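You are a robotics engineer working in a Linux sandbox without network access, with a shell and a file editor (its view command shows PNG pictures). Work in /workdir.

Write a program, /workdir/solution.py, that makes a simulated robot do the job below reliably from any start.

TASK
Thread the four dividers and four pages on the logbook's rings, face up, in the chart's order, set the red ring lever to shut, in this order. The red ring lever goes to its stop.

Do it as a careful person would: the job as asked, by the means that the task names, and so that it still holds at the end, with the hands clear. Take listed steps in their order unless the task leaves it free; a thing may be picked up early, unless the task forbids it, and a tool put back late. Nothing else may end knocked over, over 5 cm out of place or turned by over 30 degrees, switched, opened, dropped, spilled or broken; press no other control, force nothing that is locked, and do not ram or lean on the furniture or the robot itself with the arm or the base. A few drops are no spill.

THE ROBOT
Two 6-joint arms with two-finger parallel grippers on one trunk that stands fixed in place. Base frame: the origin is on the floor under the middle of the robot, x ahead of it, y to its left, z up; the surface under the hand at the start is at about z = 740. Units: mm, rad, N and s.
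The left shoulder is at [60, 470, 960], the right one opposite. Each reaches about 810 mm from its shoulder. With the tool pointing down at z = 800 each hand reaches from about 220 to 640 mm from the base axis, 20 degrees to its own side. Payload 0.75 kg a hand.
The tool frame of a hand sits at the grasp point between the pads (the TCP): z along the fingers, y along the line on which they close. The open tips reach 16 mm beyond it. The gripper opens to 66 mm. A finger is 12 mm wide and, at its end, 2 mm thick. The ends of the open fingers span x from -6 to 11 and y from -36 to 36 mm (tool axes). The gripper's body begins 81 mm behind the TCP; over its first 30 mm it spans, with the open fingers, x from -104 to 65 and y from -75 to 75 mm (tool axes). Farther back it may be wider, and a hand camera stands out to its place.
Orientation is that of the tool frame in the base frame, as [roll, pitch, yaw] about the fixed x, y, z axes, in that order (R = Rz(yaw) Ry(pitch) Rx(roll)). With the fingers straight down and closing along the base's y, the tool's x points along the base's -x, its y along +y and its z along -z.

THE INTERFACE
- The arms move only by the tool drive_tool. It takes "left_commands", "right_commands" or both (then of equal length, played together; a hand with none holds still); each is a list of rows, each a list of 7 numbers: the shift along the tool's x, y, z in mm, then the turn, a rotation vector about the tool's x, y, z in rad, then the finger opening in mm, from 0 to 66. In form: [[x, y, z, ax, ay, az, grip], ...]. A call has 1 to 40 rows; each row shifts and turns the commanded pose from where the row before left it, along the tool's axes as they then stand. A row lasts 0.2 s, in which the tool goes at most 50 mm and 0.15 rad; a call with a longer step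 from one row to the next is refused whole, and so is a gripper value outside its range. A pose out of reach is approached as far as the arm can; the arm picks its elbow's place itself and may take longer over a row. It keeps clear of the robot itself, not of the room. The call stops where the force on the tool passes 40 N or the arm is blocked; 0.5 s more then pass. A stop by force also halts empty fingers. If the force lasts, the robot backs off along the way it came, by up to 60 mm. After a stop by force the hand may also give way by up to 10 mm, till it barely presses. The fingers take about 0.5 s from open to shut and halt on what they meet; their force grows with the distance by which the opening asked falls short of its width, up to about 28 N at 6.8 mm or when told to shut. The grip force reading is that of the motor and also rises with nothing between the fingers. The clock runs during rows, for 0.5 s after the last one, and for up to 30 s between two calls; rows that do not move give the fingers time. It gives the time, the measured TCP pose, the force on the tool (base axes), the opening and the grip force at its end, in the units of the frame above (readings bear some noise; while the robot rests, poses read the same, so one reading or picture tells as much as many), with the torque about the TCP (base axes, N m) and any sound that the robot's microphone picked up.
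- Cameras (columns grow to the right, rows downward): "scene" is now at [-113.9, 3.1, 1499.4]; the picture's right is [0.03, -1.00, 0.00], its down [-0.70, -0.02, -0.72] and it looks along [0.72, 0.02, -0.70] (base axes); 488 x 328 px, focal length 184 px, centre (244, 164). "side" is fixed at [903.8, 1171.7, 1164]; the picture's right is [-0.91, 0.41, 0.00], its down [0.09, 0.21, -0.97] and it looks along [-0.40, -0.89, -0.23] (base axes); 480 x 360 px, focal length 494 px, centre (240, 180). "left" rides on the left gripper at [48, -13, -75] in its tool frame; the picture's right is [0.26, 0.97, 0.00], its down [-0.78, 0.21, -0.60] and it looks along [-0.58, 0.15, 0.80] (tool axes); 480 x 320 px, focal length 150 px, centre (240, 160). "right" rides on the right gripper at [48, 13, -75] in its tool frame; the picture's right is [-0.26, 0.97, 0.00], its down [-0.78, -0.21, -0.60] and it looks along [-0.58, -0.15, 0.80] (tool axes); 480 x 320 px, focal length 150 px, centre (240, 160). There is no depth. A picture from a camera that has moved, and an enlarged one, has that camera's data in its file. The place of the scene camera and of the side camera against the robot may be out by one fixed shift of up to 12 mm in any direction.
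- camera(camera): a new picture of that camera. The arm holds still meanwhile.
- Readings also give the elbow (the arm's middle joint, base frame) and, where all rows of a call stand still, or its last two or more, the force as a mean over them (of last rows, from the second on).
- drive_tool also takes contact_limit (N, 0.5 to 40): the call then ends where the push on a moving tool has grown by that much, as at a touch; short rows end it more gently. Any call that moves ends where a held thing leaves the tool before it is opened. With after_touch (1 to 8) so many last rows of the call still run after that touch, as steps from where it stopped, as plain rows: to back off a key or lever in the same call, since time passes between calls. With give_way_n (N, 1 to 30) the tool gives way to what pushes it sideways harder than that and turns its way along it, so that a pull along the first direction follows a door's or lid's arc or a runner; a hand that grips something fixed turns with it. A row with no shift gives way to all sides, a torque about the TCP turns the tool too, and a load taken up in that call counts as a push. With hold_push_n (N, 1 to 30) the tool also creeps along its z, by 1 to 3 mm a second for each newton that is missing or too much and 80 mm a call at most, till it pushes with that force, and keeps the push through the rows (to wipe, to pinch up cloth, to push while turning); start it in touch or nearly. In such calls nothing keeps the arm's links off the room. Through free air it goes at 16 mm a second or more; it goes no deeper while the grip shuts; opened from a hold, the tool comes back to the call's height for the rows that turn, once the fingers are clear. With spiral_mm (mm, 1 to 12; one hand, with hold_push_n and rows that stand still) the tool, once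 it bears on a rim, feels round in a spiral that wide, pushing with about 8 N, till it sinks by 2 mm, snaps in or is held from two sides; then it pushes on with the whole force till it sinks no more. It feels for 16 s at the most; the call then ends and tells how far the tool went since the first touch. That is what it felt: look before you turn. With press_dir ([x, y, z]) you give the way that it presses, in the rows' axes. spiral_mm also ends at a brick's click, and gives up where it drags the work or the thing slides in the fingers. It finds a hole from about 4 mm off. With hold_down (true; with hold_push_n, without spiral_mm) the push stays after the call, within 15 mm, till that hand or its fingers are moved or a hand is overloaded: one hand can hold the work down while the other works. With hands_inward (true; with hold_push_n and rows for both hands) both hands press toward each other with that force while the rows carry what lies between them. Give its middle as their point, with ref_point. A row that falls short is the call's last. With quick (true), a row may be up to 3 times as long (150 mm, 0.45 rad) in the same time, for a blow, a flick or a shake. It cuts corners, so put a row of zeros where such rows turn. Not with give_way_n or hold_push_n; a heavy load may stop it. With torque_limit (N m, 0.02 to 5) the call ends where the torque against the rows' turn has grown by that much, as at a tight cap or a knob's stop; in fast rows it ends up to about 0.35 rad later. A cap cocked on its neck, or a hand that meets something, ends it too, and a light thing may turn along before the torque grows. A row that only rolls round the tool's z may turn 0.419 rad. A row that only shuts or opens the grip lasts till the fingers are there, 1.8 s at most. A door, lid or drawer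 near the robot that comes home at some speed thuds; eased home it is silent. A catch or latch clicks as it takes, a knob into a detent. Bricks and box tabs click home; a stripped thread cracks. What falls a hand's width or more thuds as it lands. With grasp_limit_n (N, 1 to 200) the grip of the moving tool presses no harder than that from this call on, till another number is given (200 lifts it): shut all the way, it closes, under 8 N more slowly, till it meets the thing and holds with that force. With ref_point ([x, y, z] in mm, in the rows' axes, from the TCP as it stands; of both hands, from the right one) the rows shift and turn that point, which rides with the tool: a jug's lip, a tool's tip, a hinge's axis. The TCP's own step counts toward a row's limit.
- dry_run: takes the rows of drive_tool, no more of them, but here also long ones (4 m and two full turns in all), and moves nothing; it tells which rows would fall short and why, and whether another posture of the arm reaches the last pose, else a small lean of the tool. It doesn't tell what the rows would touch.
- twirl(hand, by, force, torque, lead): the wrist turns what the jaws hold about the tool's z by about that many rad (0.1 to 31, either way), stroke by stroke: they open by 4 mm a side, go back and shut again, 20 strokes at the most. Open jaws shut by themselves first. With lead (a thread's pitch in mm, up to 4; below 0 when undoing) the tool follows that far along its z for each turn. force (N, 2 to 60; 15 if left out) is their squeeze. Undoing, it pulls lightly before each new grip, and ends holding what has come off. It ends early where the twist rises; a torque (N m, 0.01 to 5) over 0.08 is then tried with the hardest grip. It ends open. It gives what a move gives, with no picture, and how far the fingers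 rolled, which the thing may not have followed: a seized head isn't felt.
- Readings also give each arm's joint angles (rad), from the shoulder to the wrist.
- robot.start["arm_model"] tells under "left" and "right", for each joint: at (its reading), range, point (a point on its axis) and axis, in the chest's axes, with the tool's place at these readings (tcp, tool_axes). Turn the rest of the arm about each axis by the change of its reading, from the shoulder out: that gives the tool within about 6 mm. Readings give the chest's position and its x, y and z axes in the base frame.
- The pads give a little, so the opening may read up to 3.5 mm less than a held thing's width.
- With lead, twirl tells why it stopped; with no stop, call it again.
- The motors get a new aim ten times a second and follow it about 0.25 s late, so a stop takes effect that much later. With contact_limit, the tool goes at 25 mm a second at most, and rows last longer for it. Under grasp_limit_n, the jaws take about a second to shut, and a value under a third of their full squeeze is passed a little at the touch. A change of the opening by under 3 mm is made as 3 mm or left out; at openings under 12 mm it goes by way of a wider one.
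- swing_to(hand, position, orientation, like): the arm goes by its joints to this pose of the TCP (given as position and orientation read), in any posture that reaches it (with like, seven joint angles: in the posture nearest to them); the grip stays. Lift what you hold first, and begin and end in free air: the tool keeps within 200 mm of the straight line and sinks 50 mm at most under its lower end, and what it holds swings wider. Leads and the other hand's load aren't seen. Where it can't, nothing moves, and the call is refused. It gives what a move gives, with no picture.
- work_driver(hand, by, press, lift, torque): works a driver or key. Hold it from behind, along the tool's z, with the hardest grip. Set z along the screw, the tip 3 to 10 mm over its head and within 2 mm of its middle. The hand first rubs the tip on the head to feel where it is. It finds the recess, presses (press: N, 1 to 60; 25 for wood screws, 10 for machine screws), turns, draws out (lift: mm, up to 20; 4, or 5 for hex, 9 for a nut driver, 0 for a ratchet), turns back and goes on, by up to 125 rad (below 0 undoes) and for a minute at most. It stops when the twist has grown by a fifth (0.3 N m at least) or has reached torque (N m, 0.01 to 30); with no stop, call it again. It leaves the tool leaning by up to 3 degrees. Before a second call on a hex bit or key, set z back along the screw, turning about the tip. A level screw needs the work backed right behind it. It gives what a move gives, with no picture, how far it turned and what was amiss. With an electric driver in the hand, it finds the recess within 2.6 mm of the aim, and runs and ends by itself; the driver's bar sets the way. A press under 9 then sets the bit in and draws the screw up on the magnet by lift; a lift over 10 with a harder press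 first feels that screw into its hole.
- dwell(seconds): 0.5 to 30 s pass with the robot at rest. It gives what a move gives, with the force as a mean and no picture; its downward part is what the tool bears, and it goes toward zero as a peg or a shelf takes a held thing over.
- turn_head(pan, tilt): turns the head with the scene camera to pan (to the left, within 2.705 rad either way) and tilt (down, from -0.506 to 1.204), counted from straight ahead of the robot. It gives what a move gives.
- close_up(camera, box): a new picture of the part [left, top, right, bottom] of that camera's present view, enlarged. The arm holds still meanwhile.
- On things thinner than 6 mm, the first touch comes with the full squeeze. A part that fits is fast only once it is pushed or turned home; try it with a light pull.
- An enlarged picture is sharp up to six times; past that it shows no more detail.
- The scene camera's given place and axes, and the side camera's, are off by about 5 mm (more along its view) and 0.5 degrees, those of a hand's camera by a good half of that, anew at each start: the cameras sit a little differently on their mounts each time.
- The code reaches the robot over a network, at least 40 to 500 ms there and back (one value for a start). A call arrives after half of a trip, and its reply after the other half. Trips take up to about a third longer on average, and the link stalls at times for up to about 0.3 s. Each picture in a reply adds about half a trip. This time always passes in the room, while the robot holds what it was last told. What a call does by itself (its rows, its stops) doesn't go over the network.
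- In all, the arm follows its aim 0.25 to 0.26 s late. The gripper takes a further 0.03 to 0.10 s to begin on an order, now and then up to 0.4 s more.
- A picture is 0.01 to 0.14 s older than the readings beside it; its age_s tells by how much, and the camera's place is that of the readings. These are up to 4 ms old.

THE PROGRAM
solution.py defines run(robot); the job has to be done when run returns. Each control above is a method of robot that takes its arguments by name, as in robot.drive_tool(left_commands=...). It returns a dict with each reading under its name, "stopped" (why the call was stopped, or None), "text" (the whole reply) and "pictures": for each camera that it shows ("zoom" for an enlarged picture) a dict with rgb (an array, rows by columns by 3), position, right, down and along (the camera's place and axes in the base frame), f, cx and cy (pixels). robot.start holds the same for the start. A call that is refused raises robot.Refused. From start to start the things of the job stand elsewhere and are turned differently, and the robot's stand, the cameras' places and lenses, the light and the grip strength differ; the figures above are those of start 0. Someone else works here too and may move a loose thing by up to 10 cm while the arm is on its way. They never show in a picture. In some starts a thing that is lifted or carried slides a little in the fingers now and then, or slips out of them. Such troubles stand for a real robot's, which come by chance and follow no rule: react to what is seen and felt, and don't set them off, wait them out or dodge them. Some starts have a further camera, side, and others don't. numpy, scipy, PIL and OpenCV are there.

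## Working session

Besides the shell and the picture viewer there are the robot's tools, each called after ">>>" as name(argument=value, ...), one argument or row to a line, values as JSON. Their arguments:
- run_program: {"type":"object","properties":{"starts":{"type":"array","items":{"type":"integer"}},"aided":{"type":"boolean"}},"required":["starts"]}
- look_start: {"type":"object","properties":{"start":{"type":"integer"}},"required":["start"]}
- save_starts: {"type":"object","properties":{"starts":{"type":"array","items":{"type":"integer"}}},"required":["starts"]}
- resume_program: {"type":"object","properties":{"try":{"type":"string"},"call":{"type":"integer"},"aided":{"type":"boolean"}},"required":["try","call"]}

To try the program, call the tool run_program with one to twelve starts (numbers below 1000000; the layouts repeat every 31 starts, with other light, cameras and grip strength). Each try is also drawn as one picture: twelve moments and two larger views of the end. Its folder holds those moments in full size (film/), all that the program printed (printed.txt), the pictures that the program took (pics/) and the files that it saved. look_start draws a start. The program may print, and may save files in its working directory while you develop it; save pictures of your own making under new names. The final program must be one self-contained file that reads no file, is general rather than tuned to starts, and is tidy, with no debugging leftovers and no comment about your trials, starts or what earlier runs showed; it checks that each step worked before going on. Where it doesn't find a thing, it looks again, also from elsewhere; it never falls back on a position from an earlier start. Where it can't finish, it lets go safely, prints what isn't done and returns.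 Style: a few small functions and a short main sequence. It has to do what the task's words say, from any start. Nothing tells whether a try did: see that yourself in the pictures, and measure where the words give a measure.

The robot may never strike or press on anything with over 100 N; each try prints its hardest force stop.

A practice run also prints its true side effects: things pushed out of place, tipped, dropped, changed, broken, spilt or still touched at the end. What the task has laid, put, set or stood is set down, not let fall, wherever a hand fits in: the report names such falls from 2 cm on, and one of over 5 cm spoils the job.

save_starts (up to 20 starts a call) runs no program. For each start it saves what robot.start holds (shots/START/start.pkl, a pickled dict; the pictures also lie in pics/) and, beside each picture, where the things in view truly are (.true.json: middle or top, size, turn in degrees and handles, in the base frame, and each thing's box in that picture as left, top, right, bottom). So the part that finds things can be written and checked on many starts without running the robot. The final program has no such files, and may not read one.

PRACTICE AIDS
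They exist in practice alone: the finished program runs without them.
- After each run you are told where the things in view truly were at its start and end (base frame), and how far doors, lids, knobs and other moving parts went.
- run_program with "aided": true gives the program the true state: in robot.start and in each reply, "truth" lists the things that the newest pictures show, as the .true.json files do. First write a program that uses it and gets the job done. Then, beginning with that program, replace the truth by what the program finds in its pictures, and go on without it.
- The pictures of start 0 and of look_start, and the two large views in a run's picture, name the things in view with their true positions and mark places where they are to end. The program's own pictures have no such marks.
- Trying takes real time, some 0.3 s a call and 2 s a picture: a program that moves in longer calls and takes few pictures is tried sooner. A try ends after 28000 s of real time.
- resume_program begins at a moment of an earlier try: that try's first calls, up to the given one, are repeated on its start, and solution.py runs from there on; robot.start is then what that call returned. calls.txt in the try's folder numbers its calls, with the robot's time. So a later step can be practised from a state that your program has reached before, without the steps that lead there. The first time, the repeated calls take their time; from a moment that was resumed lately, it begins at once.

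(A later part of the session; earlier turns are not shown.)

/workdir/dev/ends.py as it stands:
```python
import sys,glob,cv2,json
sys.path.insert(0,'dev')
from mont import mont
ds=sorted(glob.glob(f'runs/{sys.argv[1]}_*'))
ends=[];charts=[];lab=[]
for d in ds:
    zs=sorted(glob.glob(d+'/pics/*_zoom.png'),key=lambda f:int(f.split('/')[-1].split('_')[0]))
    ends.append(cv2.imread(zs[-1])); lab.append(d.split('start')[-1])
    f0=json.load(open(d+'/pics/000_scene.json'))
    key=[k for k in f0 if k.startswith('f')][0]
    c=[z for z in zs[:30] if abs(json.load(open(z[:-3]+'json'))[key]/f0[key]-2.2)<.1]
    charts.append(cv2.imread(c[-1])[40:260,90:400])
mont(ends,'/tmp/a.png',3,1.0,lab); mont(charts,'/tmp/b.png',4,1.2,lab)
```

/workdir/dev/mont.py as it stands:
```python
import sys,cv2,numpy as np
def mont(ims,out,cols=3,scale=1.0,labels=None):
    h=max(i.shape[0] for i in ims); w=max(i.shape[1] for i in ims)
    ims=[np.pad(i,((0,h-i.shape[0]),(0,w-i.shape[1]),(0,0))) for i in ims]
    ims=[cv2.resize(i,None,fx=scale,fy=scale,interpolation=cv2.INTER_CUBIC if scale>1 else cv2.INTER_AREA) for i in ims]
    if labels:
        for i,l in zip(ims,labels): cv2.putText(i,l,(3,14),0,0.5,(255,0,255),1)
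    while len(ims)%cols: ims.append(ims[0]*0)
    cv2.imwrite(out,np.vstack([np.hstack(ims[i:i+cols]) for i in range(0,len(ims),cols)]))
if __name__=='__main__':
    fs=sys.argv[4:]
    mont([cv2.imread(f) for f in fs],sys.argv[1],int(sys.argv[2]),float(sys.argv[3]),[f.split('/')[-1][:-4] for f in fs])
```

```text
truly, at the end (base frame, mm): blue divider middle [438.0, -82.0, 744.0], turned -100.0 degrees; shut down page middle [440.0, -77.0, 745.0], its own corners [[361.0, -16.0, 745.0], [347.0, -123.0, 745.0], [517.0, -145.0, 745.0], [531.0, -38.0, 745.0]], 100% lying open; green divider middle [436.0, -81.0, 746.0], turned -100.0 degrees; cameras page middle [436.0, -76.0, 747.0], its own corners [[361.0, -12.0, 747.0], [342.0, -119.0, 747.0], [510.0, -148.0, 747.0], [529.0, -42.0, 747.0]], 100% lying open; yellow divider middle [436.0, -82.0, 748.0], turned -100.0 degrees; batteries page middle [440.0, -77.0, 749.0], its own corners [[362.0, -16.0, 749.0], [347.0, -123.0, 749.0], [516.0, -146.0, 749.0], [531.0, -39.0, 749.0]], 100% lying open; red divider middle [438.0, -82.0, 750.0], turned -100.0 degrees; start up page middle [437.0, -78.0, 751.0], its own corners [[361.0, -14.0, 751.0], [343.0, -121.0, 750.0], [512.0, -149.0, 750.0], [530.0, -43.0, 751.0]], 100% lying open; logbook binder middle [439.0, -69.0, 756.0], turned -100.0 degrees; red ring lever middle [373.0, 7.0, 761.0], turned to -0.0 degrees (shut 0.0, open 45.0)
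truly, parts that move: red ring lever turns from 0 (shut) to 45 (open) degrees: 45 at the start, -0 to 45 on the way, -0 at the end; logbook ring bow turns from 0 (shut) to 45 (open) degrees: 45 at the start, -0 to 45 on the way, -0 at the end; logbook front cover turns from 90 (shut) to 0 (open) degrees: -0 at the start, -0 to -0 on the way, -0 at the end; logbook spine turns from 90 (shut) to 0 (open) degrees: -0 at the start, -0 to -0 on the way, -0 at the end; hole punch lever turns from 0 (shut) to 16 (open) degrees: -0 at the start, -0 to -0 on the way, -0 at the end
All eight sheets are on the rings, and the rings are shut.

start 118487: the program ran to its end; ended at 950 s after 686 calls; force stops 0; side effects: none; picture: runs/074_start118487/film.png
truly, at the start (base frame, mm): blue divider middle [561.0, 287.0, 786.0], turned -87.0 degrees; shut down page middle [380.0, -254.0, 762.0], its own corners [[294.0, -204.0, 761.0], [294.0, -312.0, 762.0], [465.0, -312.0, 762.0], [465.0, -204.0, 762.0]], 100% lying open; green divider middle [549.0, -389.0, 786.0], turned -91.0 degrees; cameras page middle [380.0, 436.0, 762.0], its own corners [[295.0, 486.0, 761.0], [295.0, 378.0, 761.0], [466.0, 378.0, 762.0], [466.0, 486.0, 762.0]], 100% lying open; yellow divider middle [558.0, 451.0, 786.0], turned -82.0 degrees; batteries page middle [380.0, -388.0, 762.0], its own corners [[294.0, -338.0, 761.0], [294.0, -446.0, 761.0], [465.0, -446.0, 762.0], [465.0, -338.0, 762.0]], 100% lying open; red divider middle [558.0, -235.0, 786.0], turned -88.0 degrees; start up page middle [380.0, 302.0, 762.0], its own corners [[295.0, 352.0, 761.0], [295.0, 244.0, 761.0], [466.0, 244.0, 762.0], [466.0, 352.0, 762.0]], 100% lying open; logbook binder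 middle [450.0, -63.0, 756.0], turned -97.0 degrees; red ring lever middle [371.0, 11.0, 751.0], turned to 45.0 degrees (shut 0.0, open 45.0); logbook ring bow middle [459.0, 14.0, 774.0], turned to 45.0 degrees (shut 0.0, open 45.0); logbook front cover middle [475.0, 141.0, 741.0], turned to -0.0 degrees (shut 90.0, open 0.0); logbook spine middle [462.0, 40.0, 741.0], turned to -0.0 degrees (shut 90.0, open 0.0)
truly, at the end (base frame, mm): blue divider middle [454.0, -73.0, 744.0], turned -95.0 degrees; shut down page middle [453.0, -67.0, 745.0], its own corners [[374.0, -7.0, 745.0], [361.0, -115.0, 745.0], [531.0, -135.0, 745.0], [544.0, -28.0, 745.0]], 100% lying open; green divider middle [457.0, -73.0, 746.0], turned -94.0 degrees; cameras page middle [453.0, -67.0, 747.0], its own corners [[374.0, -8.0, 747.0], [361.0, -115.0, 747.0], [531.0, -134.0, 747.0], [544.0, -27.0, 747.0]], 100% lying open; yellow divider middle [455.0, -73.0, 748.0], turned -96.0 degrees; batteries page middle [454.0, -68.0, 749.0], its own corners [[375.0, -8.0, 749.0], [362.0, -115.0, 749.0], [532.0, -135.0, 749.0], [544.0, -28.0, 749.0]], 100% lying open; red divider middle [454.0, -73.0, 750.0], turned -96.0 degrees; start up page middle [453.0, -68.0, 751.0], its own corners [[375.0, -7.0, 751.0], [360.0, -114.0, 750.0], [530.0, -137.0, 750.0], [544.0, -30.0, 751.0]], 100% lying open; logbook binder middle [456.0, -60.0, 756.0], turned -96.0 degrees; red ring lever middle [384.0, 11.0, 761.0], turned to -0.0 degrees (shut 0.0, open 45.0)
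truly, parts that move: red ring lever turns from 0 (shut) to 45 (open) degrees: 45 at the start, -0 to 45 on the way, -0 at the end; logbook ring bow turns from 0 (shut) to 45 (open) degrees: 45 at the start, -0 to 45 on the way, -0 at the end; logbook front cover turns from 90 (shut) to 0 (open) degrees: -0 at the start, -0 to -0 on the way, -0 at the end; logbook spine turns from 90 (shut) to 0 (open) degrees: -0 at the start, -0 to -0 on the way, -0 at the end; hole punch lever turns from 0 (shut) to 16 (open) degrees: -0 at the start, -0 to -0 on the way, -0 at the end
All eight sheets are on the rings, and the rings are shut.

start 125620: the program ran to its end; ended at 1105 s after 590 calls; force stops 0; side effects: none; picture: runs/074_start125620/film.png
truly, at the start (base frame, mm): blue divider middle [541.0, 300.0, 786.0], turned -90.0 degrees; shut down page middle [380.0, -254.0, 762.0], its own corners [[294.0, -204.0, 761.0], [294.0, -312.0, 762.0], [465.0, -312.0, 762.0], [465.0, -204.0, 762.0]], 100% lying open; green divider middle [548.0, -408.0, 786.0], turned -91.0 degrees; cameras page middle [380.0, 436.0, 762.0], its own corners [[295.0, 486.0, 761.0], [295.0, 378.0, 761.0], [466.0, 378.0, 762.0], [466.0, 486.0, 762.0]], 100% lying open; yellow divider middle [553.0, 458.0, 786.0], turned -93.0 degrees; batteries page middle [380.0, -388.0, 762.0], its own corners [[294.0, -338.0, 761.0], [294.0, -446.0, 761.0], [465.0, -446.0, 762.0], [465.0, -338.0, 762.0]], 100% lying open; red divider middle [568.0, -250.0, 786.0], turned -90.0 degrees; start up page middle [380.0, 302.0, 762.0], its own corners [[295.0, 352.0, 761.0], [295.0, 244.0, 761.0], [466.0, 244.0, 762.0], [466.0, 352.0, 762.0]], 100% lying open; logbook binder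 middle [480.0, -75.0, 756.0], turned -84.0 degrees; red ring lever middle [387.0, -21.0, 751.0], turned to 45.0 degrees (shut 0.0, open 45.0); logbook ring bow middle [472.0, 1.0, 774.0], turned to 45.0 degrees (shut 0.0, open 45.0); logbook front cover middle [458.0, 129.0, 741.0], turned to -0.0 degrees (shut 90.0, open 0.0); logbook spine middle [469.0, 27.0, 741.0], turned to -0.0 degrees (shut 90.0, open 0.0)
truly, at the end (base frame, mm): blue divider middle [482.0, -86.0, 744.0], turned -84.0 degrees; shut down page middle [478.0, -83.0, 745.0], its own corners [[390.0, -39.0, 745.0], [396.0, -146.0, 745.0], [567.0, -136.0, 745.0], [560.0, -28.0, 745.0]], 100% lying open; green divider middle [482.0, -87.0, 746.0], turned -84.0 degrees; cameras page middle [478.0, -83.0, 747.0], its own corners [[390.0, -39.0, 747.0], [397.0, -147.0, 747.0], [567.0, -136.0, 747.0], [560.0, -28.0, 747.0]], 100% lying open; yellow divider middle [479.0, -86.0, 748.0], turned -85.0 degrees; batteries page middle [478.0, -83.0, 749.0], its own corners [[390.0, -38.0, 749.0], [396.0, -146.0, 749.0], [567.0, -136.0, 749.0], [560.0, -28.0, 749.0]], 100% lying open; red divider middle [478.0, -87.0, 750.0], turned -85.0 degrees; start up page middle [480.0, -84.0, 751.0], its own corners [[390.0, -43.0, 751.0], [400.0, -150.0, 750.0], [571.0, -134.0, 750.0], [561.0, -27.0, 751.0]], 100% lying open; logbook binder middle [479.0, -75.0, 756.0], turned -84.0 degrees; red ring lever middle [395.0, -20.0, 761.0], turned to -0.0 degrees (shut 0.0, open 45.0)
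truly, parts that move: red ring lever turns from 0 (shut) to 45 (open) degrees: 45 at the start, -0 to 45 on the way, -0 at the end; logbook ring bow turns from 0 (shut) to 45 (open) degrees: 45 at the start, -0 to 45 on the way, -0 at the end; logbook front cover turns from 90 (shut) to 0 (open) degrees: -0 at the start, -0 to -0 on the way, -0 at the end; logbook spine turns from 90 (shut) to 0 (open) degrees: -0 at the start, -0 to -0 on the way, -0 at the end; hole punch lever turns from 0 (shut) to 16 (open) degrees: -0 at the start, -0 to -0 on the way, -0 at the end
All eight sheets are on the rings, and the rings are shut.

start 815743: the program ran to its end; ended at 948 s after 563 calls; force stops 0; side effects: none; picture: runs/074_start815743/film.png
truly, at the start (base frame, mm): blue divider middle [553.0, 284.0, 786.0], turned -83.0 degrees; shut down page middle [380.0, -254.0, 762.0], its own corners [[294.0, -204.0, 761.0], [294.0, -312.0, 762.0], [465.0, -312.0, 762.0], [465.0, -204.0, 762.0]], 100% lying open; green divider middle [551.0, -410.0, 786.0], turned -96.0 degrees; cameras page middle [380.0, 436.0, 762.0], its own corners [[295.0, 486.0, 761.0], [295.0, 378.0, 761.0], [466.0, 378.0, 762.0], [466.0, 486.0, 762.0]], 100% lying open; yellow divider middle [565.0, 453.0, 786.0], turned -94.0 degrees; batteries page middle [380.0, -388.0, 762.0], its own corners [[294.0, -338.0, 761.0], [294.0, -446.0, 761.0], [465.0, -446.0, 762.0], [465.0, -338.0, 762.0]], 100% lying open; red divider middle [554.0, -253.0, 786.0], turned -90.0 degrees; start up page middle [380.0, 302.0, 762.0], its own corners [[295.0, 352.0, 761.0], [295.0, 244.0, 761.0], [466.0, 244.0, 762.0], [466.0, 352.0, 762.0]], 100% lying open; logbook binder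 middle [446.0, -87.0, 756.0], turned -93.0 degrees; red ring lever middle [363.0, -18.0, 751.0], turned to 45.0 degrees (shut 0.0, open 45.0); logbook ring bow middle [450.0, -10.0, 774.0], turned to 45.0 degrees (shut 0.0, open 45.0); logbook front cover middle [457.0, 118.0, 741.0], turned to -0.0 degrees (shut 90.0, open 0.0); logbook spine middle [452.0, 16.0, 741.0], turned to -0.0 degrees (shut 90.0, open 0.0)
truly, at the end (base frame, mm): blue divider middle [448.0, -98.0, 744.0], turned -93.0 degrees; shut down page middle [444.0, -95.0, 745.0], its own corners [[363.0, -37.0, 745.0], [354.0, -145.0, 745.0], [524.0, -160.0, 745.0], [534.0, -52.0, 745.0]], 100% lying open; green divider middle [447.0, -98.0, 746.0], turned -94.0 degrees; cameras page middle [447.0, -93.0, 747.0], its own corners [[364.0, -39.0, 747.0], [359.0, -147.0, 747.0], [529.0, -156.0, 747.0], [535.0, -48.0, 747.0]], 100% lying open; yellow divider middle [447.0, -98.0, 748.0], turned -94.0 degrees; batteries page middle [447.0, -93.0, 749.0], its own corners [[364.0, -40.0, 749.0], [360.0, -148.0, 749.0], [531.0, -154.0, 749.0], [534.0, -46.0, 749.0]], 100% lying open; red divider middle [446.0, -99.0, 750.0], turned -93.0 degrees; start up page middle [445.0, -93.0, 751.0], its own corners [[363.0, -38.0, 751.0], [357.0, -146.0, 750.0], [527.0, -156.0, 750.0], [534.0, -48.0, 751.0]], 100% lying open; logbook binder middle [447.0, -87.0, 756.0], turned -93.0 degrees; red ring lever middle [372.0, -19.0, 761.0], turned to -0.0 degrees (shut 0.0, open 45.0)
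truly, parts that move: red ring lever turns from 0 (shut) to 45 (open) degrees: 45 at the start, -0 to 45 on the way, -0 at the end; logbook ring bow turns from 0 (shut) to 45 (open) degrees: 45 at the start, -0 to 45 on the way, -0 at the end; logbook front cover turns from 90 (shut) to 0 (open) degrees: -0 at the start, -0 to -0 on the way, -0 at the end; logbook spine turns from 90 (shut) to 0 (open) degrees: -0 at the start, -0 to -0 on the way, -0 at the end; hole punch lever turns from 0 (shut) to 16 (open) degrees: -0 at the start, -0 to -0 on the way, -0 at the end
All eight sheets are on the rings, and the rings are shut.

start 187840: the program ran to its end; ended at 965 s after 577 calls; force stops 0; side effects: none; picture: runs/074_start187840/film.png
truly, at the start (base frame, mm): blue divider middle [552.0, 300.0, 786.0], turned -91.0 degrees; shut down page middle [380.0, -254.0, 762.0], its own corners [[295.0, -204.0, 761.0], [294.0, -312.0, 762.0], [465.0, -312.0, 762.0], [465.0, -204.0, 762.0]], 100% lying open; green divider middle [569.0, -391.0, 786.0], turned -91.0 degrees; cameras page middle [380.0, 436.0, 762.0], its own corners [[295.0, 486.0, 761.0], [295.0, 378.0, 761.0], [465.0, 378.0, 762.0], [465.0, 486.0, 762.0]], 100% lying open; yellow divider middle [543.0, 457.0, 786.0], turned -85.0 degrees; batteries page middle [380.0, -388.0, 762.0], its own corners [[295.0, -338.0, 761.0], [295.0, -446.0, 761.0], [465.0, -446.0, 762.0], [465.0, -338.0, 762.0]], 100% lying open; red divider middle [553.0, -243.0, 786.0], turned -91.0 degrees; start up page middle [380.0, 302.0, 762.0], its own corners [[295.0, 352.0, 761.0], [295.0, 244.0, 761.0], [465.0, 244.0, 762.0], [465.0, 352.0, 762.0]], 100% lying open; logbook binder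 middle [457.0, -63.0, 756.0], turned -95.0 degrees; red ring lever middle [376.0, 9.0, 751.0], turned to 45.0 degrees (shut 0.0, open 45.0); logbook front cover middle [476.0, 142.0, 741.0], turned to -0.0 degrees (shut 90.0, open 0.0); logbook ring bow middle [464.0, 14.0, 774.0], turned to 45.0 degrees (shut 0.0, open 45.0); logbook spine middle [466.0, 40.0, 741.0], turned to -0.0 degrees (shut 90.0, open 0.0)
truly, at the end (base frame, mm): blue divider middle [458.0, -75.0, 744.0], turned -96.0 degrees; shut down page middle [456.0, -70.0, 745.0], its own corners [[377.0, -10.0, 745.0], [364.0, -117.0, 745.0], [533.0, -138.0, 745.0], [547.0, -31.0, 745.0]], 100% lying open; green divider middle [456.0, -75.0, 746.0], turned -96.0 degrees; cameras page middle [456.0, -70.0, 747.0], its own corners [[378.0, -9.0, 747.0], [364.0, -116.0, 747.0], [534.0, -138.0, 747.0], [548.0, -31.0, 747.0]], 100% lying open; yellow divider middle [456.0, -74.0, 748.0], turned -96.0 degrees; batteries page middle [457.0, -72.0, 749.0], its own corners [[377.0, -13.0, 749.0], [367.0, -121.0, 749.0], [537.0, -138.0, 749.0], [547.0, -30.0, 749.0]], 100% lying open; red divider middle [457.0, -76.0, 750.0], turned -95.0 degrees; start up page middle [457.0, -71.0, 751.0], its own corners [[376.0, -13.0, 751.0], [366.0, -121.0, 750.0], [536.0, -137.0, 750.0], [546.0, -30.0, 751.0]], 100% lying open; logbook binder middle [459.0, -63.0, 756.0], turned -95.0 degrees; red ring lever middle [387.0, 8.0, 761.0], turned to -0.0 degrees (shut 0.0, open 45.0)
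truly, parts that move: red ring lever turns from 0 (shut) to 45 (open) degrees: 45 at the start, -0 to 45 on the way, -0 at the end; logbook front cover turns from 90 (shut) to 0 (open) degrees: -0 at the start, -0 to -0 on the way, -0 at the end; logbook ring bow turns from 0 (shut) to 45 (open) degrees: 45 at the start, -0 to 45 on the way, -0 at the end; logbook spine turns from 90 (shut) to 0 (open) degrees: -0 at the start, -0 to -0 on the way, -0 at the end; hole punch lever turns from 0 (shut) to 16 (open) degrees: -0 at the start, -0 to -0 on the way, -0 at the end
All eight sheets are on the rings, and the rings are shut.

start 892347: the program ran to its end; ended at 911 s after 635 calls; force stops 0; side effects: none; picture: runs/074_start892347/film.png
truly, at the start (base frame, mm): blue divider middle [568.0, 290.0, 786.0], turned -90.0 degrees; shut down page middle [380.0, -254.0, 762.0], its own corners [[294.0, -204.0, 761.0], [294.0, -312.0, 762.0], [465.0, -312.0, 762.0], [465.0, -204.0, 762.0]], 100% lying open; green divider middle [549.0, -404.0, 786.0], turned -92.0 degrees; cameras page middle [380.0, 436.0, 762.0], its own corners [[295.0, 486.0, 761.0], [295.0, 378.0, 761.0], [466.0, 378.0, 762.0], [466.0, 486.0, 762.0]], 100% lying open; yellow divider middle [550.0, 443.0, 786.0], turned -97.0 degrees; batteries page middle [380.0, -388.0, 762.0], its own corners [[294.0, -338.0, 761.0], [294.0, -446.0, 761.0], [465.0, -446.0, 762.0], [465.0, -338.0, 762.0]], 100% lying open; red divider middle [568.0, -250.0, 786.0], turned -90.0 degrees; start up page middle [380.0, 302.0, 762.0], its own corners [[295.0, 352.0, 761.0], [295.0, 244.0, 761.0], [466.0, 244.0, 762.0], [466.0, 352.0, 762.0]], 100% lying open; logbook binder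 middle [517.0, -75.0, 756.0], turned -90.0 degrees; red ring lever middle [430.0, -10.0, 751.0], turned to 45.0 degrees (shut 0.0, open 45.0); logbook ring bow middle [517.0, 2.0, 774.0], turned to 45.0 degrees (shut 0.0, open 45.0); logbook front cover middle [517.0, 131.0, 741.0], turned to -0.0 degrees (shut 90.0, open 0.0); logbook spine middle [517.0, 28.0, 741.0], turned to -0.0 degrees (shut 90.0, open 0.0)
truly, at the end (base frame, mm): blue divider middle [518.0, -82.0, 744.0], turned -91.0 degrees; shut down page middle [515.0, -79.0, 745.0], its own corners [[431.0, -27.0, 745.0], [429.0, -135.0, 745.0], [600.0, -138.0, 745.0], [602.0, -30.0, 745.0]], 100% lying open; green divider middle [517.0, -83.0, 746.0], turned -90.0 degrees; cameras page middle [516.0, -79.0, 747.0], its own corners [[431.0, -27.0, 747.0], [429.0, -135.0, 747.0], [600.0, -138.0, 747.0], [602.0, -30.0, 747.0]], 100% lying open; yellow divider middle [516.0, -82.0, 748.0], turned -91.0 degrees; batteries page middle [516.0, -79.0, 749.0], its own corners [[431.0, -28.0, 749.0], [430.0, -136.0, 749.0], [601.0, -137.0, 749.0], [602.0, -29.0, 749.0]], 100% lying open; red divider middle [520.0, -84.0, 750.0], turned -89.0 degrees; start up page middle [515.0, -79.0, 751.0], its own corners [[431.0, -27.0, 751.0], [429.0, -135.0, 750.0], [600.0, -138.0, 750.0], [602.0, -30.0, 751.0]], 100% lying open; logbook binder middle [518.0, -71.0, 756.0], turned -89.0 degrees; red ring lever middle [438.0, -8.0, 761.0], turned to -0.0 degrees (shut 0.0, open 45.0)
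truly, parts that move: red ring lever turns from 0 (shut) to 45 (open) degrees: 45 at the start, -0 to 45 on the way, -0 at the end; logbook ring bow turns from 0 (shut) to 45 (open) degrees: 45 at the start, -0 to 45 on the way, -0 at the end; logbook front cover turns from 90 (shut) to 0 (open) degrees: -0 at the start, -0 to -0 on the way, -0 at the end; logbook spine turns from 90 (shut) to 0 (open) degrees: -0 at the start, -0 to -0 on the way, -0 at the end; hole punch lever turns from 0 (shut) to 16 (open) degrees: -0 at the start, -0 to -0 on the way, -0 at the end
All eight sheets are on the rings, and the rings are shut.

start 951498: the program ran to its end; ended at 997 s after 569 calls; force stops 0; side effects: none; picture: runs/074_start951498/film.png
truly, at the start (base frame, mm): blue divider middle [506.0, 236.0, 786.0], turned -88.0 degrees; shut down page middle [330.0, -304.0, 762.0], its own corners [[245.0, -254.0, 761.0], [244.0, -362.0, 762.0], [415.0, -362.0, 762.0], [415.0, -254.0, 762.0]], 100% lying open; green divider middle [519.0, -444.0, 786.0], turned -89.0 degrees; cameras page middle [330.0, 386.0, 762.0], its own corners [[245.0, 436.0, 761.0], [245.0, 328.0, 761.0], [415.0, 328.0, 762.0], [415.0, 436.0, 762.0]], 100% lying open; yellow divider middle [491.0, 409.0, 786.0], turned -81.0 degrees; batteries page middle [330.0, -438.0, 762.0], its own corners [[245.0, -388.0, 761.0], [245.0, -496.0, 761.0], [415.0, -496.0, 762.0], [415.0, -388.0, 762.0]], 100% lying open; red divider middle [518.0, -300.0, 786.0], turned -90.0 degrees; start up page middle [330.0, 252.0, 762.0], its own corners [[245.0, 302.0, 761.0], [245.0, 194.0, 761.0], [415.0, 194.0, 762.0], [415.0, 302.0, 762.0]], 100% lying open; logbook binder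 middle [455.0, -124.0, 756.0], turned -93.0 degrees; red ring lever middle [371.0, -56.0, 751.0], turned to 45.0 degrees (shut 0.0, open 45.0); logbook ring bow middle [458.0, -47.0, 774.0], turned to 45.0 degrees (shut 0.0, open 45.0); logbook front cover middle [464.0, 81.0, 741.0], turned to -0.0 degrees (shut 90.0, open 0.0); logbook spine middle [459.0, -21.0, 741.0], turned to -0.0 degrees (shut 90.0, open 0.0); filing chart middle [737.0, -11.0, 873.0], turned -90.0 degrees
truly, at the end (base frame, mm): blue divider middle [455.0, -134.0, 744.0], turned -93.0 degrees; shut down page middle [452.0, -129.0, 745.0], its own corners [[371.0, -72.0, 745.0], [362.0, -179.0, 745.0], [533.0, -194.0, 745.0], [542.0, -86.0, 745.0]], 100% lying open; green divider middle [456.0, -134.0, 746.0], turned -92.0 degrees; cameras page middle [452.0, -129.0, 747.0], its own corners [[371.0, -72.0, 747.0], [363.0, -180.0, 747.0], [533.0, -193.0, 747.0], [542.0, -86.0, 747.0]], 100% lying open; yellow divider middle [453.0, -134.0, 748.0], turned -92.0 degrees; batteries page middle [452.0, -129.0, 749.0], its own corners [[371.0, -73.0, 749.0], [363.0, -180.0, 749.0], [533.0, -193.0, 749.0], [541.0, -85.0, 749.0]], 100% lying open; red divider middle [456.0, -134.0, 750.0], turned -93.0 degrees; start up page middle [453.0, -129.0, 751.0], its own corners [[371.0, -73.0, 754.0], [363.0, -181.0, 750.0], [534.0, -193.0, 750.0], [542.0, -85.0, 751.0]], 100% lying open; logbook binder middle [455.0, -121.0, 756.0], turned -92.0 degrees; red ring lever middle [379.0, -54.0, 761.0], turned to -0.0 degrees (shut 0.0, open 45.0); box file middle [755.0, -550.0, 920.0], turned -90.0 degrees
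truly, parts that move: red ring lever turns from 0 (shut) to 45 (open) degrees: 45 at the start, -0 to 45 on the way, -0 at the end; logbook ring bow turns from 0 (shut) to 45 (open) degrees: 45 at the start, -0 to 45 on the way, -0 at the end; logbook front cover turns from 90 (shut) to 0 (open) degrees: -0 at the start, -0 to -0 on the way, -0 at the end; logbook spine turns from 90 (shut) to 0 (open) degrees: -0 at the start, -0 to -0 on the way, -0 at the end; hole punch lever turns from 0 (shut) to 16 (open) degrees: -0 at the start, -0 to -0 on the way, -0 at the end
All eight sheets are on the rings, and the rings are shut.

start 223123: the program ran to its end; ended at 930 s after 632 calls; force stops 0; side effects: none; picture: runs/074_start223123/film.png
truly, at the start (base frame, mm): blue divider middle [553.0, 269.0, 786.0], turned -97.0 degrees; shut down page middle [380.0, -254.0, 762.0], its own corners [[294.0, -204.0, 761.0], [294.0, -312.0, 762.0], [465.0, -312.0, 762.0], [465.0, -204.0, 762.0]], 100% lying open; green divider middle [547.0, -413.0, 786.0], turned -90.0 degrees; cameras page middle [380.0, 436.0, 762.0], its own corners [[295.0, 486.0, 761.0], [295.0, 378.0, 761.0], [466.0, 378.0, 762.0], [466.0, 486.0, 762.0]], 100% lying open; yellow divider middle [545.0, 444.0, 786.0], turned -85.0 degrees; batteries page middle [380.0, -388.0, 762.0], its own corners [[294.0, -338.0, 761.0], [294.0, -446.0, 761.0], [465.0, -446.0, 762.0], [465.0, -338.0, 762.0]], 100% lying open; red divider middle [568.0, -250.0, 786.0], turned -90.0 degrees; start up page middle [380.0, 302.0, 762.0], its own corners [[295.0, 352.0, 761.0], [295.0, 244.0, 761.0], [466.0, 244.0, 762.0], [466.0, 352.0, 762.0]], 100% lying open; logbook binder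 middle [516.0, -63.0, 756.0], turned -89.0 degrees; red ring lever middle [429.0, 0.0, 751.0], turned to 45.0 degrees (shut 0.0, open 45.0); logbook front cover middle [514.0, 142.0, 741.0], turned to -0.0 degrees (shut 90.0, open 0.0); logbook ring bow middle [515.0, 14.0, 774.0], turned to 45.0 degrees (shut 0.0, open 45.0); logbook spine middle [515.0, 40.0, 741.0], turned to -0.0 degrees (shut 90.0, open 0.0)
truly, at the end (base frame, mm): blue divider middle [511.0, -71.0, 744.0], turned -91.0 degrees; shut down page middle [513.0, -67.0, 745.0], its own corners [[428.0, -15.0, 745.0], [426.0, -123.0, 746.0], [597.0, -127.0, 745.0], [599.0, -19.0, 745.0]], 100% lying open; green divider middle [514.0, -72.0, 746.0], turned -91.0 degrees; cameras page middle [512.0, -67.0, 747.0], its own corners [[428.0, -15.0, 747.0], [426.0, -123.0, 747.0], [597.0, -127.0, 747.0], [599.0, -19.0, 747.0]], 100% lying open; yellow divider middle [512.0, -71.0, 748.0], turned -91.0 degrees; batteries page middle [514.0, -68.0, 749.0], its own corners [[428.0, -17.0, 749.0], [428.0, -125.0, 749.0], [599.0, -126.0, 749.0], [599.0, -18.0, 749.0]], 100% lying open; red divider middle [514.0, -73.0, 750.0], turned -90.0 degrees; start up page middle [515.0, -66.0, 751.0], its own corners [[428.0, -17.0, 751.0], [431.0, -125.0, 751.0], [602.0, -122.0, 751.0], [599.0, -14.0, 751.0]], 100% lying open; logbook binder middle [515.0, -59.0, 756.0], turned -89.0 degrees; red ring lever middle [435.0, 3.0, 761.0], turned to -0.0 degrees (shut 0.0, open 45.0)
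truly, parts that move: red ring lever turns from 0 (shut) to 45 (open) degrees: 45 at the start, -0 to 45 on the way, -0 at the end; logbook front cover turns from 90 (shut) to 0 (open) degrees: -0 at the start, -0 to -0 on the way, -0 at the end; logbook ring bow turns from 0 (shut) to 45 (open) degrees: 45 at the start, -0 to 45 on the way, -0 at the end; logbook spine turns from 90 (shut) to 0 (open) degrees: -0 at the start, -0 to -0 on the way, -0 at the end; hole punch lever turns from 0 (shut) to 16 (open) degrees: -0 at the start, -0 to -0 on the way, -0 at the end
All eight sheets are on the rings, and the rings are shut.

start 467043: the program ran to its end; ended at 1190 s after 617 calls; force stops 0; side effects: none; picture: runs/074_start467043/film.png
truly, at the start (base frame, mm): blue divider middle [555.0, 298.0, 786.0], turned -90.0 degrees; shut down page middle [380.0, -254.0, 762.0], its own corners [[294.0, -204.0, 761.0], [294.0, -312.0, 762.0], [465.0, -312.0, 762.0], [465.0, -204.0, 762.0]], 100% lying open; green divider middle [549.0, -413.0, 786.0], turned -96.0 degrees; cameras page middle [380.0, 436.0, 762.0], its own corners [[295.0, 486.0, 761.0], [295.0, 378.0, 761.0], [466.0, 378.0, 762.0], [466.0, 486.0, 762.0]], 100% lying open; yellow divider middle [566.0, 462.0, 786.0], turned -89.0 degrees; batteries page middle [380.0, -388.0, 762.0], its own corners [[294.0, -338.0, 761.0], [294.0, -446.0, 761.0], [465.0, -446.0, 762.0], [465.0, -338.0, 762.0]], 100% lying open; red divider middle [538.0, -247.0, 786.0], turned -89.0 degrees; start up page middle [380.0, 302.0, 762.0], its own corners [[295.0, 352.0, 761.0], [295.0, 244.0, 761.0], [466.0, 244.0, 762.0], [466.0, 352.0, 762.0]], 100% lying open; logbook binder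 middle [452.0, -61.0, 756.0], turned -85.0 degrees; red ring lever middle [360.0, -4.0, 751.0], turned to 45.0 degrees (shut 0.0, open 45.0); logbook front cover middle [435.0, 144.0, 741.0], turned to -0.0 degrees (shut 90.0, open 0.0); logbook ring bow middle [445.0, 16.0, 774.0], turned to 45.0 degrees (shut 0.0, open 45.0); logbook spine middle [443.0, 42.0, 741.0], turned to -0.0 degrees (shut 90.0, open 0.0); filing chart middle [791.0, 46.0, 873.0], turned -90.0 degrees
truly, at the end (base frame, mm): blue divider middle [453.0, -71.0, 744.0], turned -86.0 degrees; shut down page middle [451.0, -67.0, 745.0], its own corners [[364.0, -19.0, 745.0], [367.0, -127.0, 745.0], [538.0, -122.0, 745.0], [535.0, -14.0, 745.0]], 100% lying open; green divider middle [456.0, -71.0, 746.0], turned -85.0 degrees; cameras page middle [451.0, -67.0, 747.0], its own corners [[364.0, -19.0, 747.0], [368.0, -127.0, 747.0], [539.0, -122.0, 747.0], [535.0, -14.0, 747.0]], 100% lying open; yellow divider middle [453.0, -72.0, 748.0], turned -86.0 degrees; batteries page middle [451.0, -67.0, 749.0], its own corners [[363.0, -20.0, 749.0], [368.0, -128.0, 749.0], [539.0, -121.0, 749.0], [534.0, -13.0, 749.0]], 100% lying open; red divider middle [454.0, -72.0, 750.0], turned -86.0 degrees; start up page middle [453.0, -67.0, 751.0], its own corners [[365.0, -23.0, 751.0], [372.0, -131.0, 750.0], [543.0, -119.0, 750.0], [535.0, -12.0, 751.0]], 100% lying open; logbook binder middle [453.0, -59.0, 756.0], turned -86.0 degrees; red ring lever middle [370.0, -1.0, 761.0], turned to -0.0 degrees (shut 0.0, open 45.0)
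truly, parts that move: red ring lever turns from 0 (shut) to 45 (open) degrees: 45 at the start, -0 to 45 on the way, -0 at the end; logbook front cover turns from 90 (shut) to 0 (open) degrees: -0 at the start, -0 to -0 on the way, -0 at the end; logbook ring bow turns from 0 (shut) to 45 (open) degrees: 45 at the start, -0 to 45 on the way, -0 at the end; logbook spine turns from 90 (shut) to 0 (open) degrees: -0 at the start, -0 to -0 on the way, -0 at the end; hole punch lever turns from 0 (shut) to 16 (open) degrees: -0 at the start, -0 to -0 on the way, -0 at the end
All eight sheets are on the rings, and the rings are shut.
```

```bash
cd /workdir && python3 dev/ends.py 074 && python3 - <<'EOF'
import glob,cv2
zs=sorted(glob.glob('runs/074_start951498/pics/*_zoom.png'),key=lambda f:int(f.split('/')[-1].split('_')[0]))
cv2.imwrite('/tmp/c.png',cv2.resize(cv2.imread(zs[-1])[70:320,110:380],None,fx=3,fy=3,interpolation=cv2.INTER_CUBIC))
EOF
cat runs/074_*/printed.txt | sort | uniq -c; cmp solution.py runs/074_start951498/solution.py && echo same
```

```text
     12 All eight sheets are on the rings, and the rings are shut.
same
```

View /tmp/a.png

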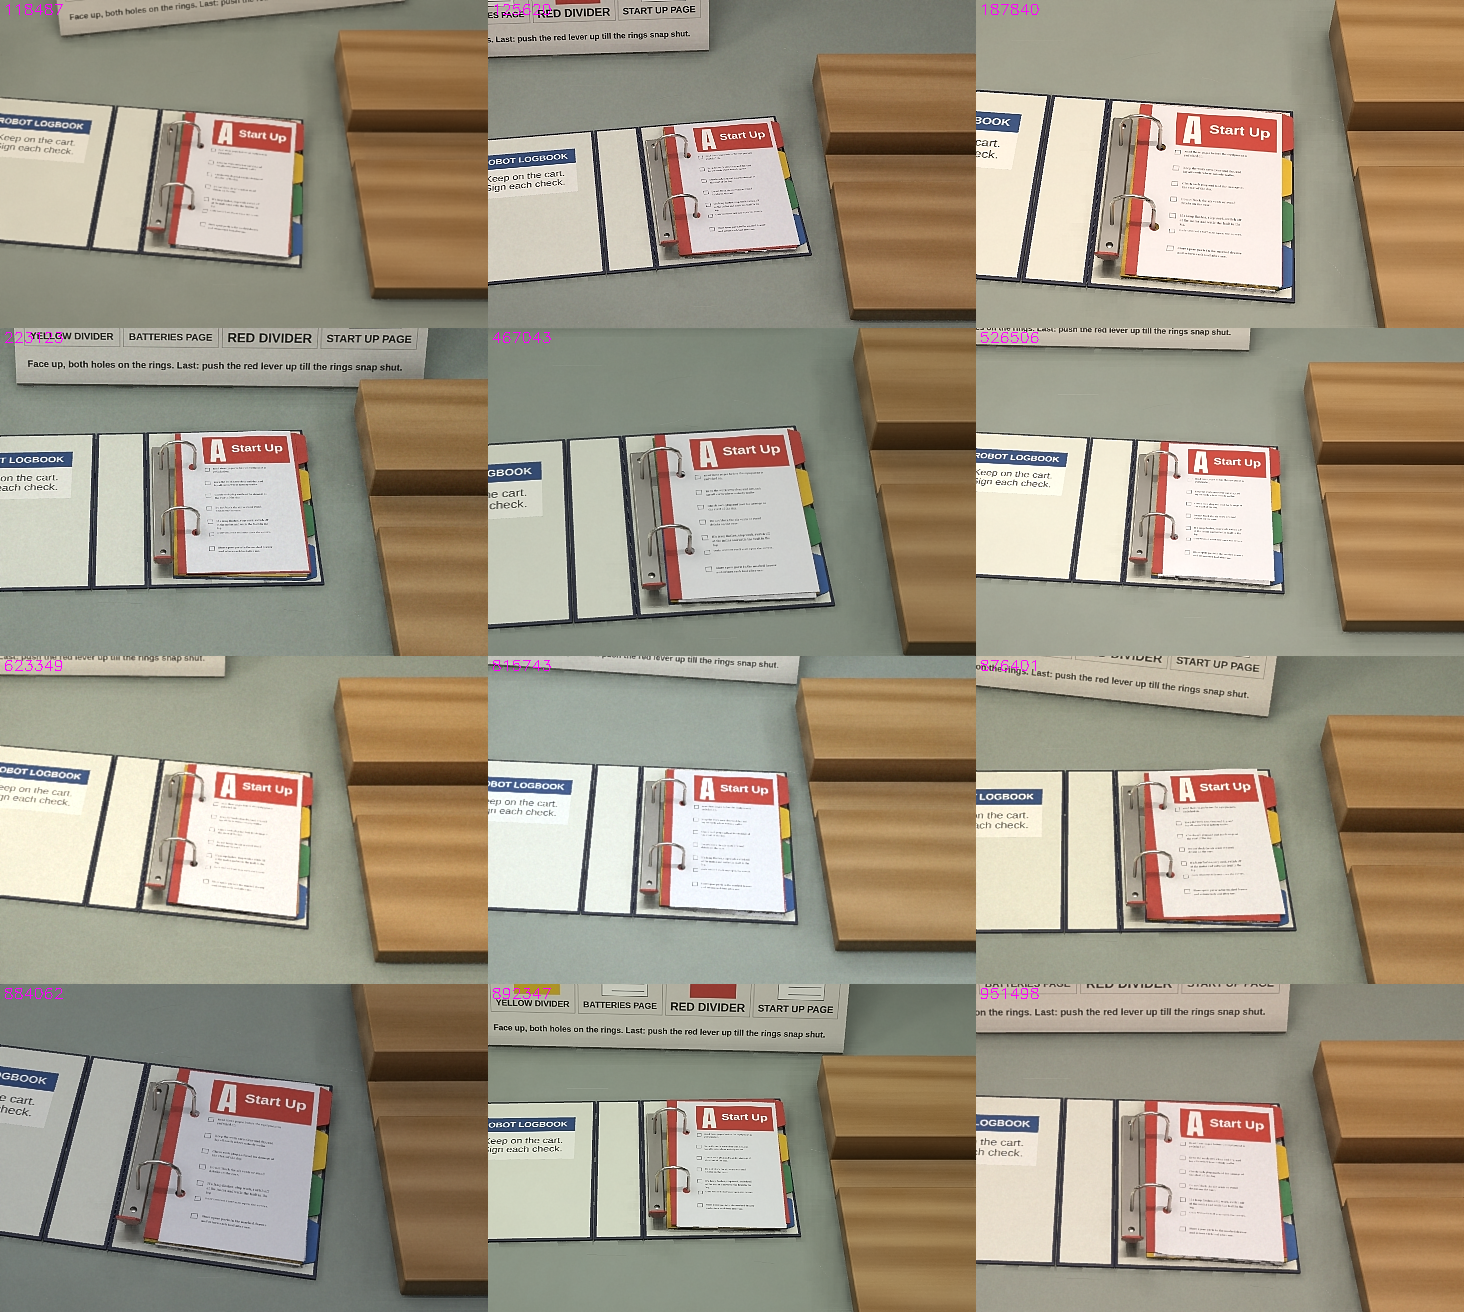

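View /tmp/c.png

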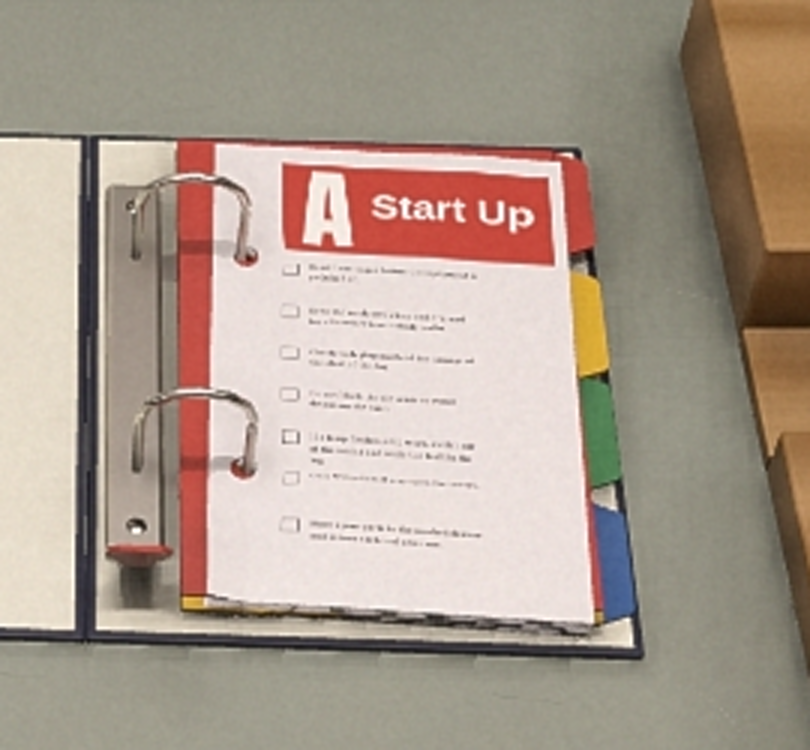

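View /tmp/b.png

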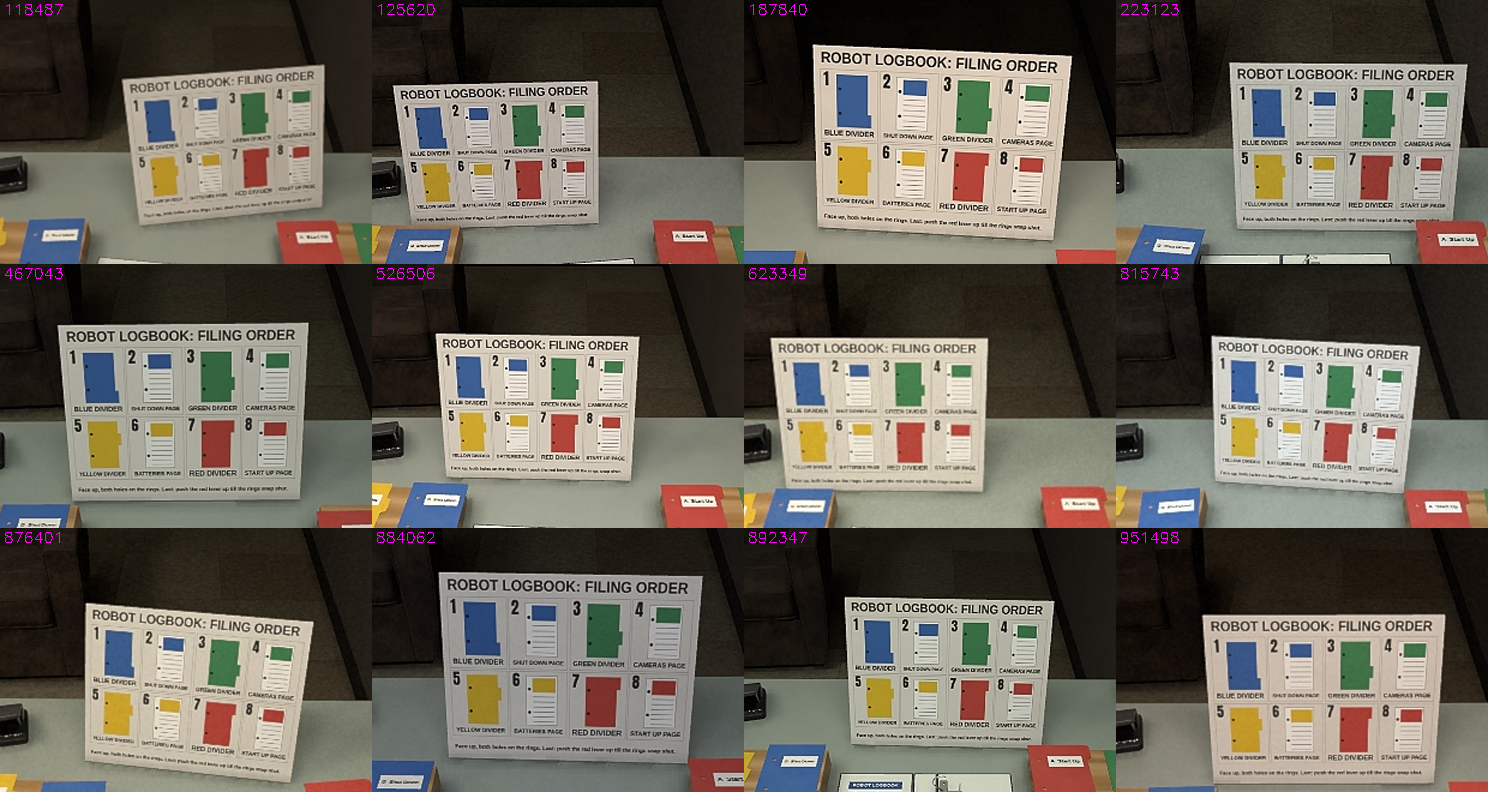

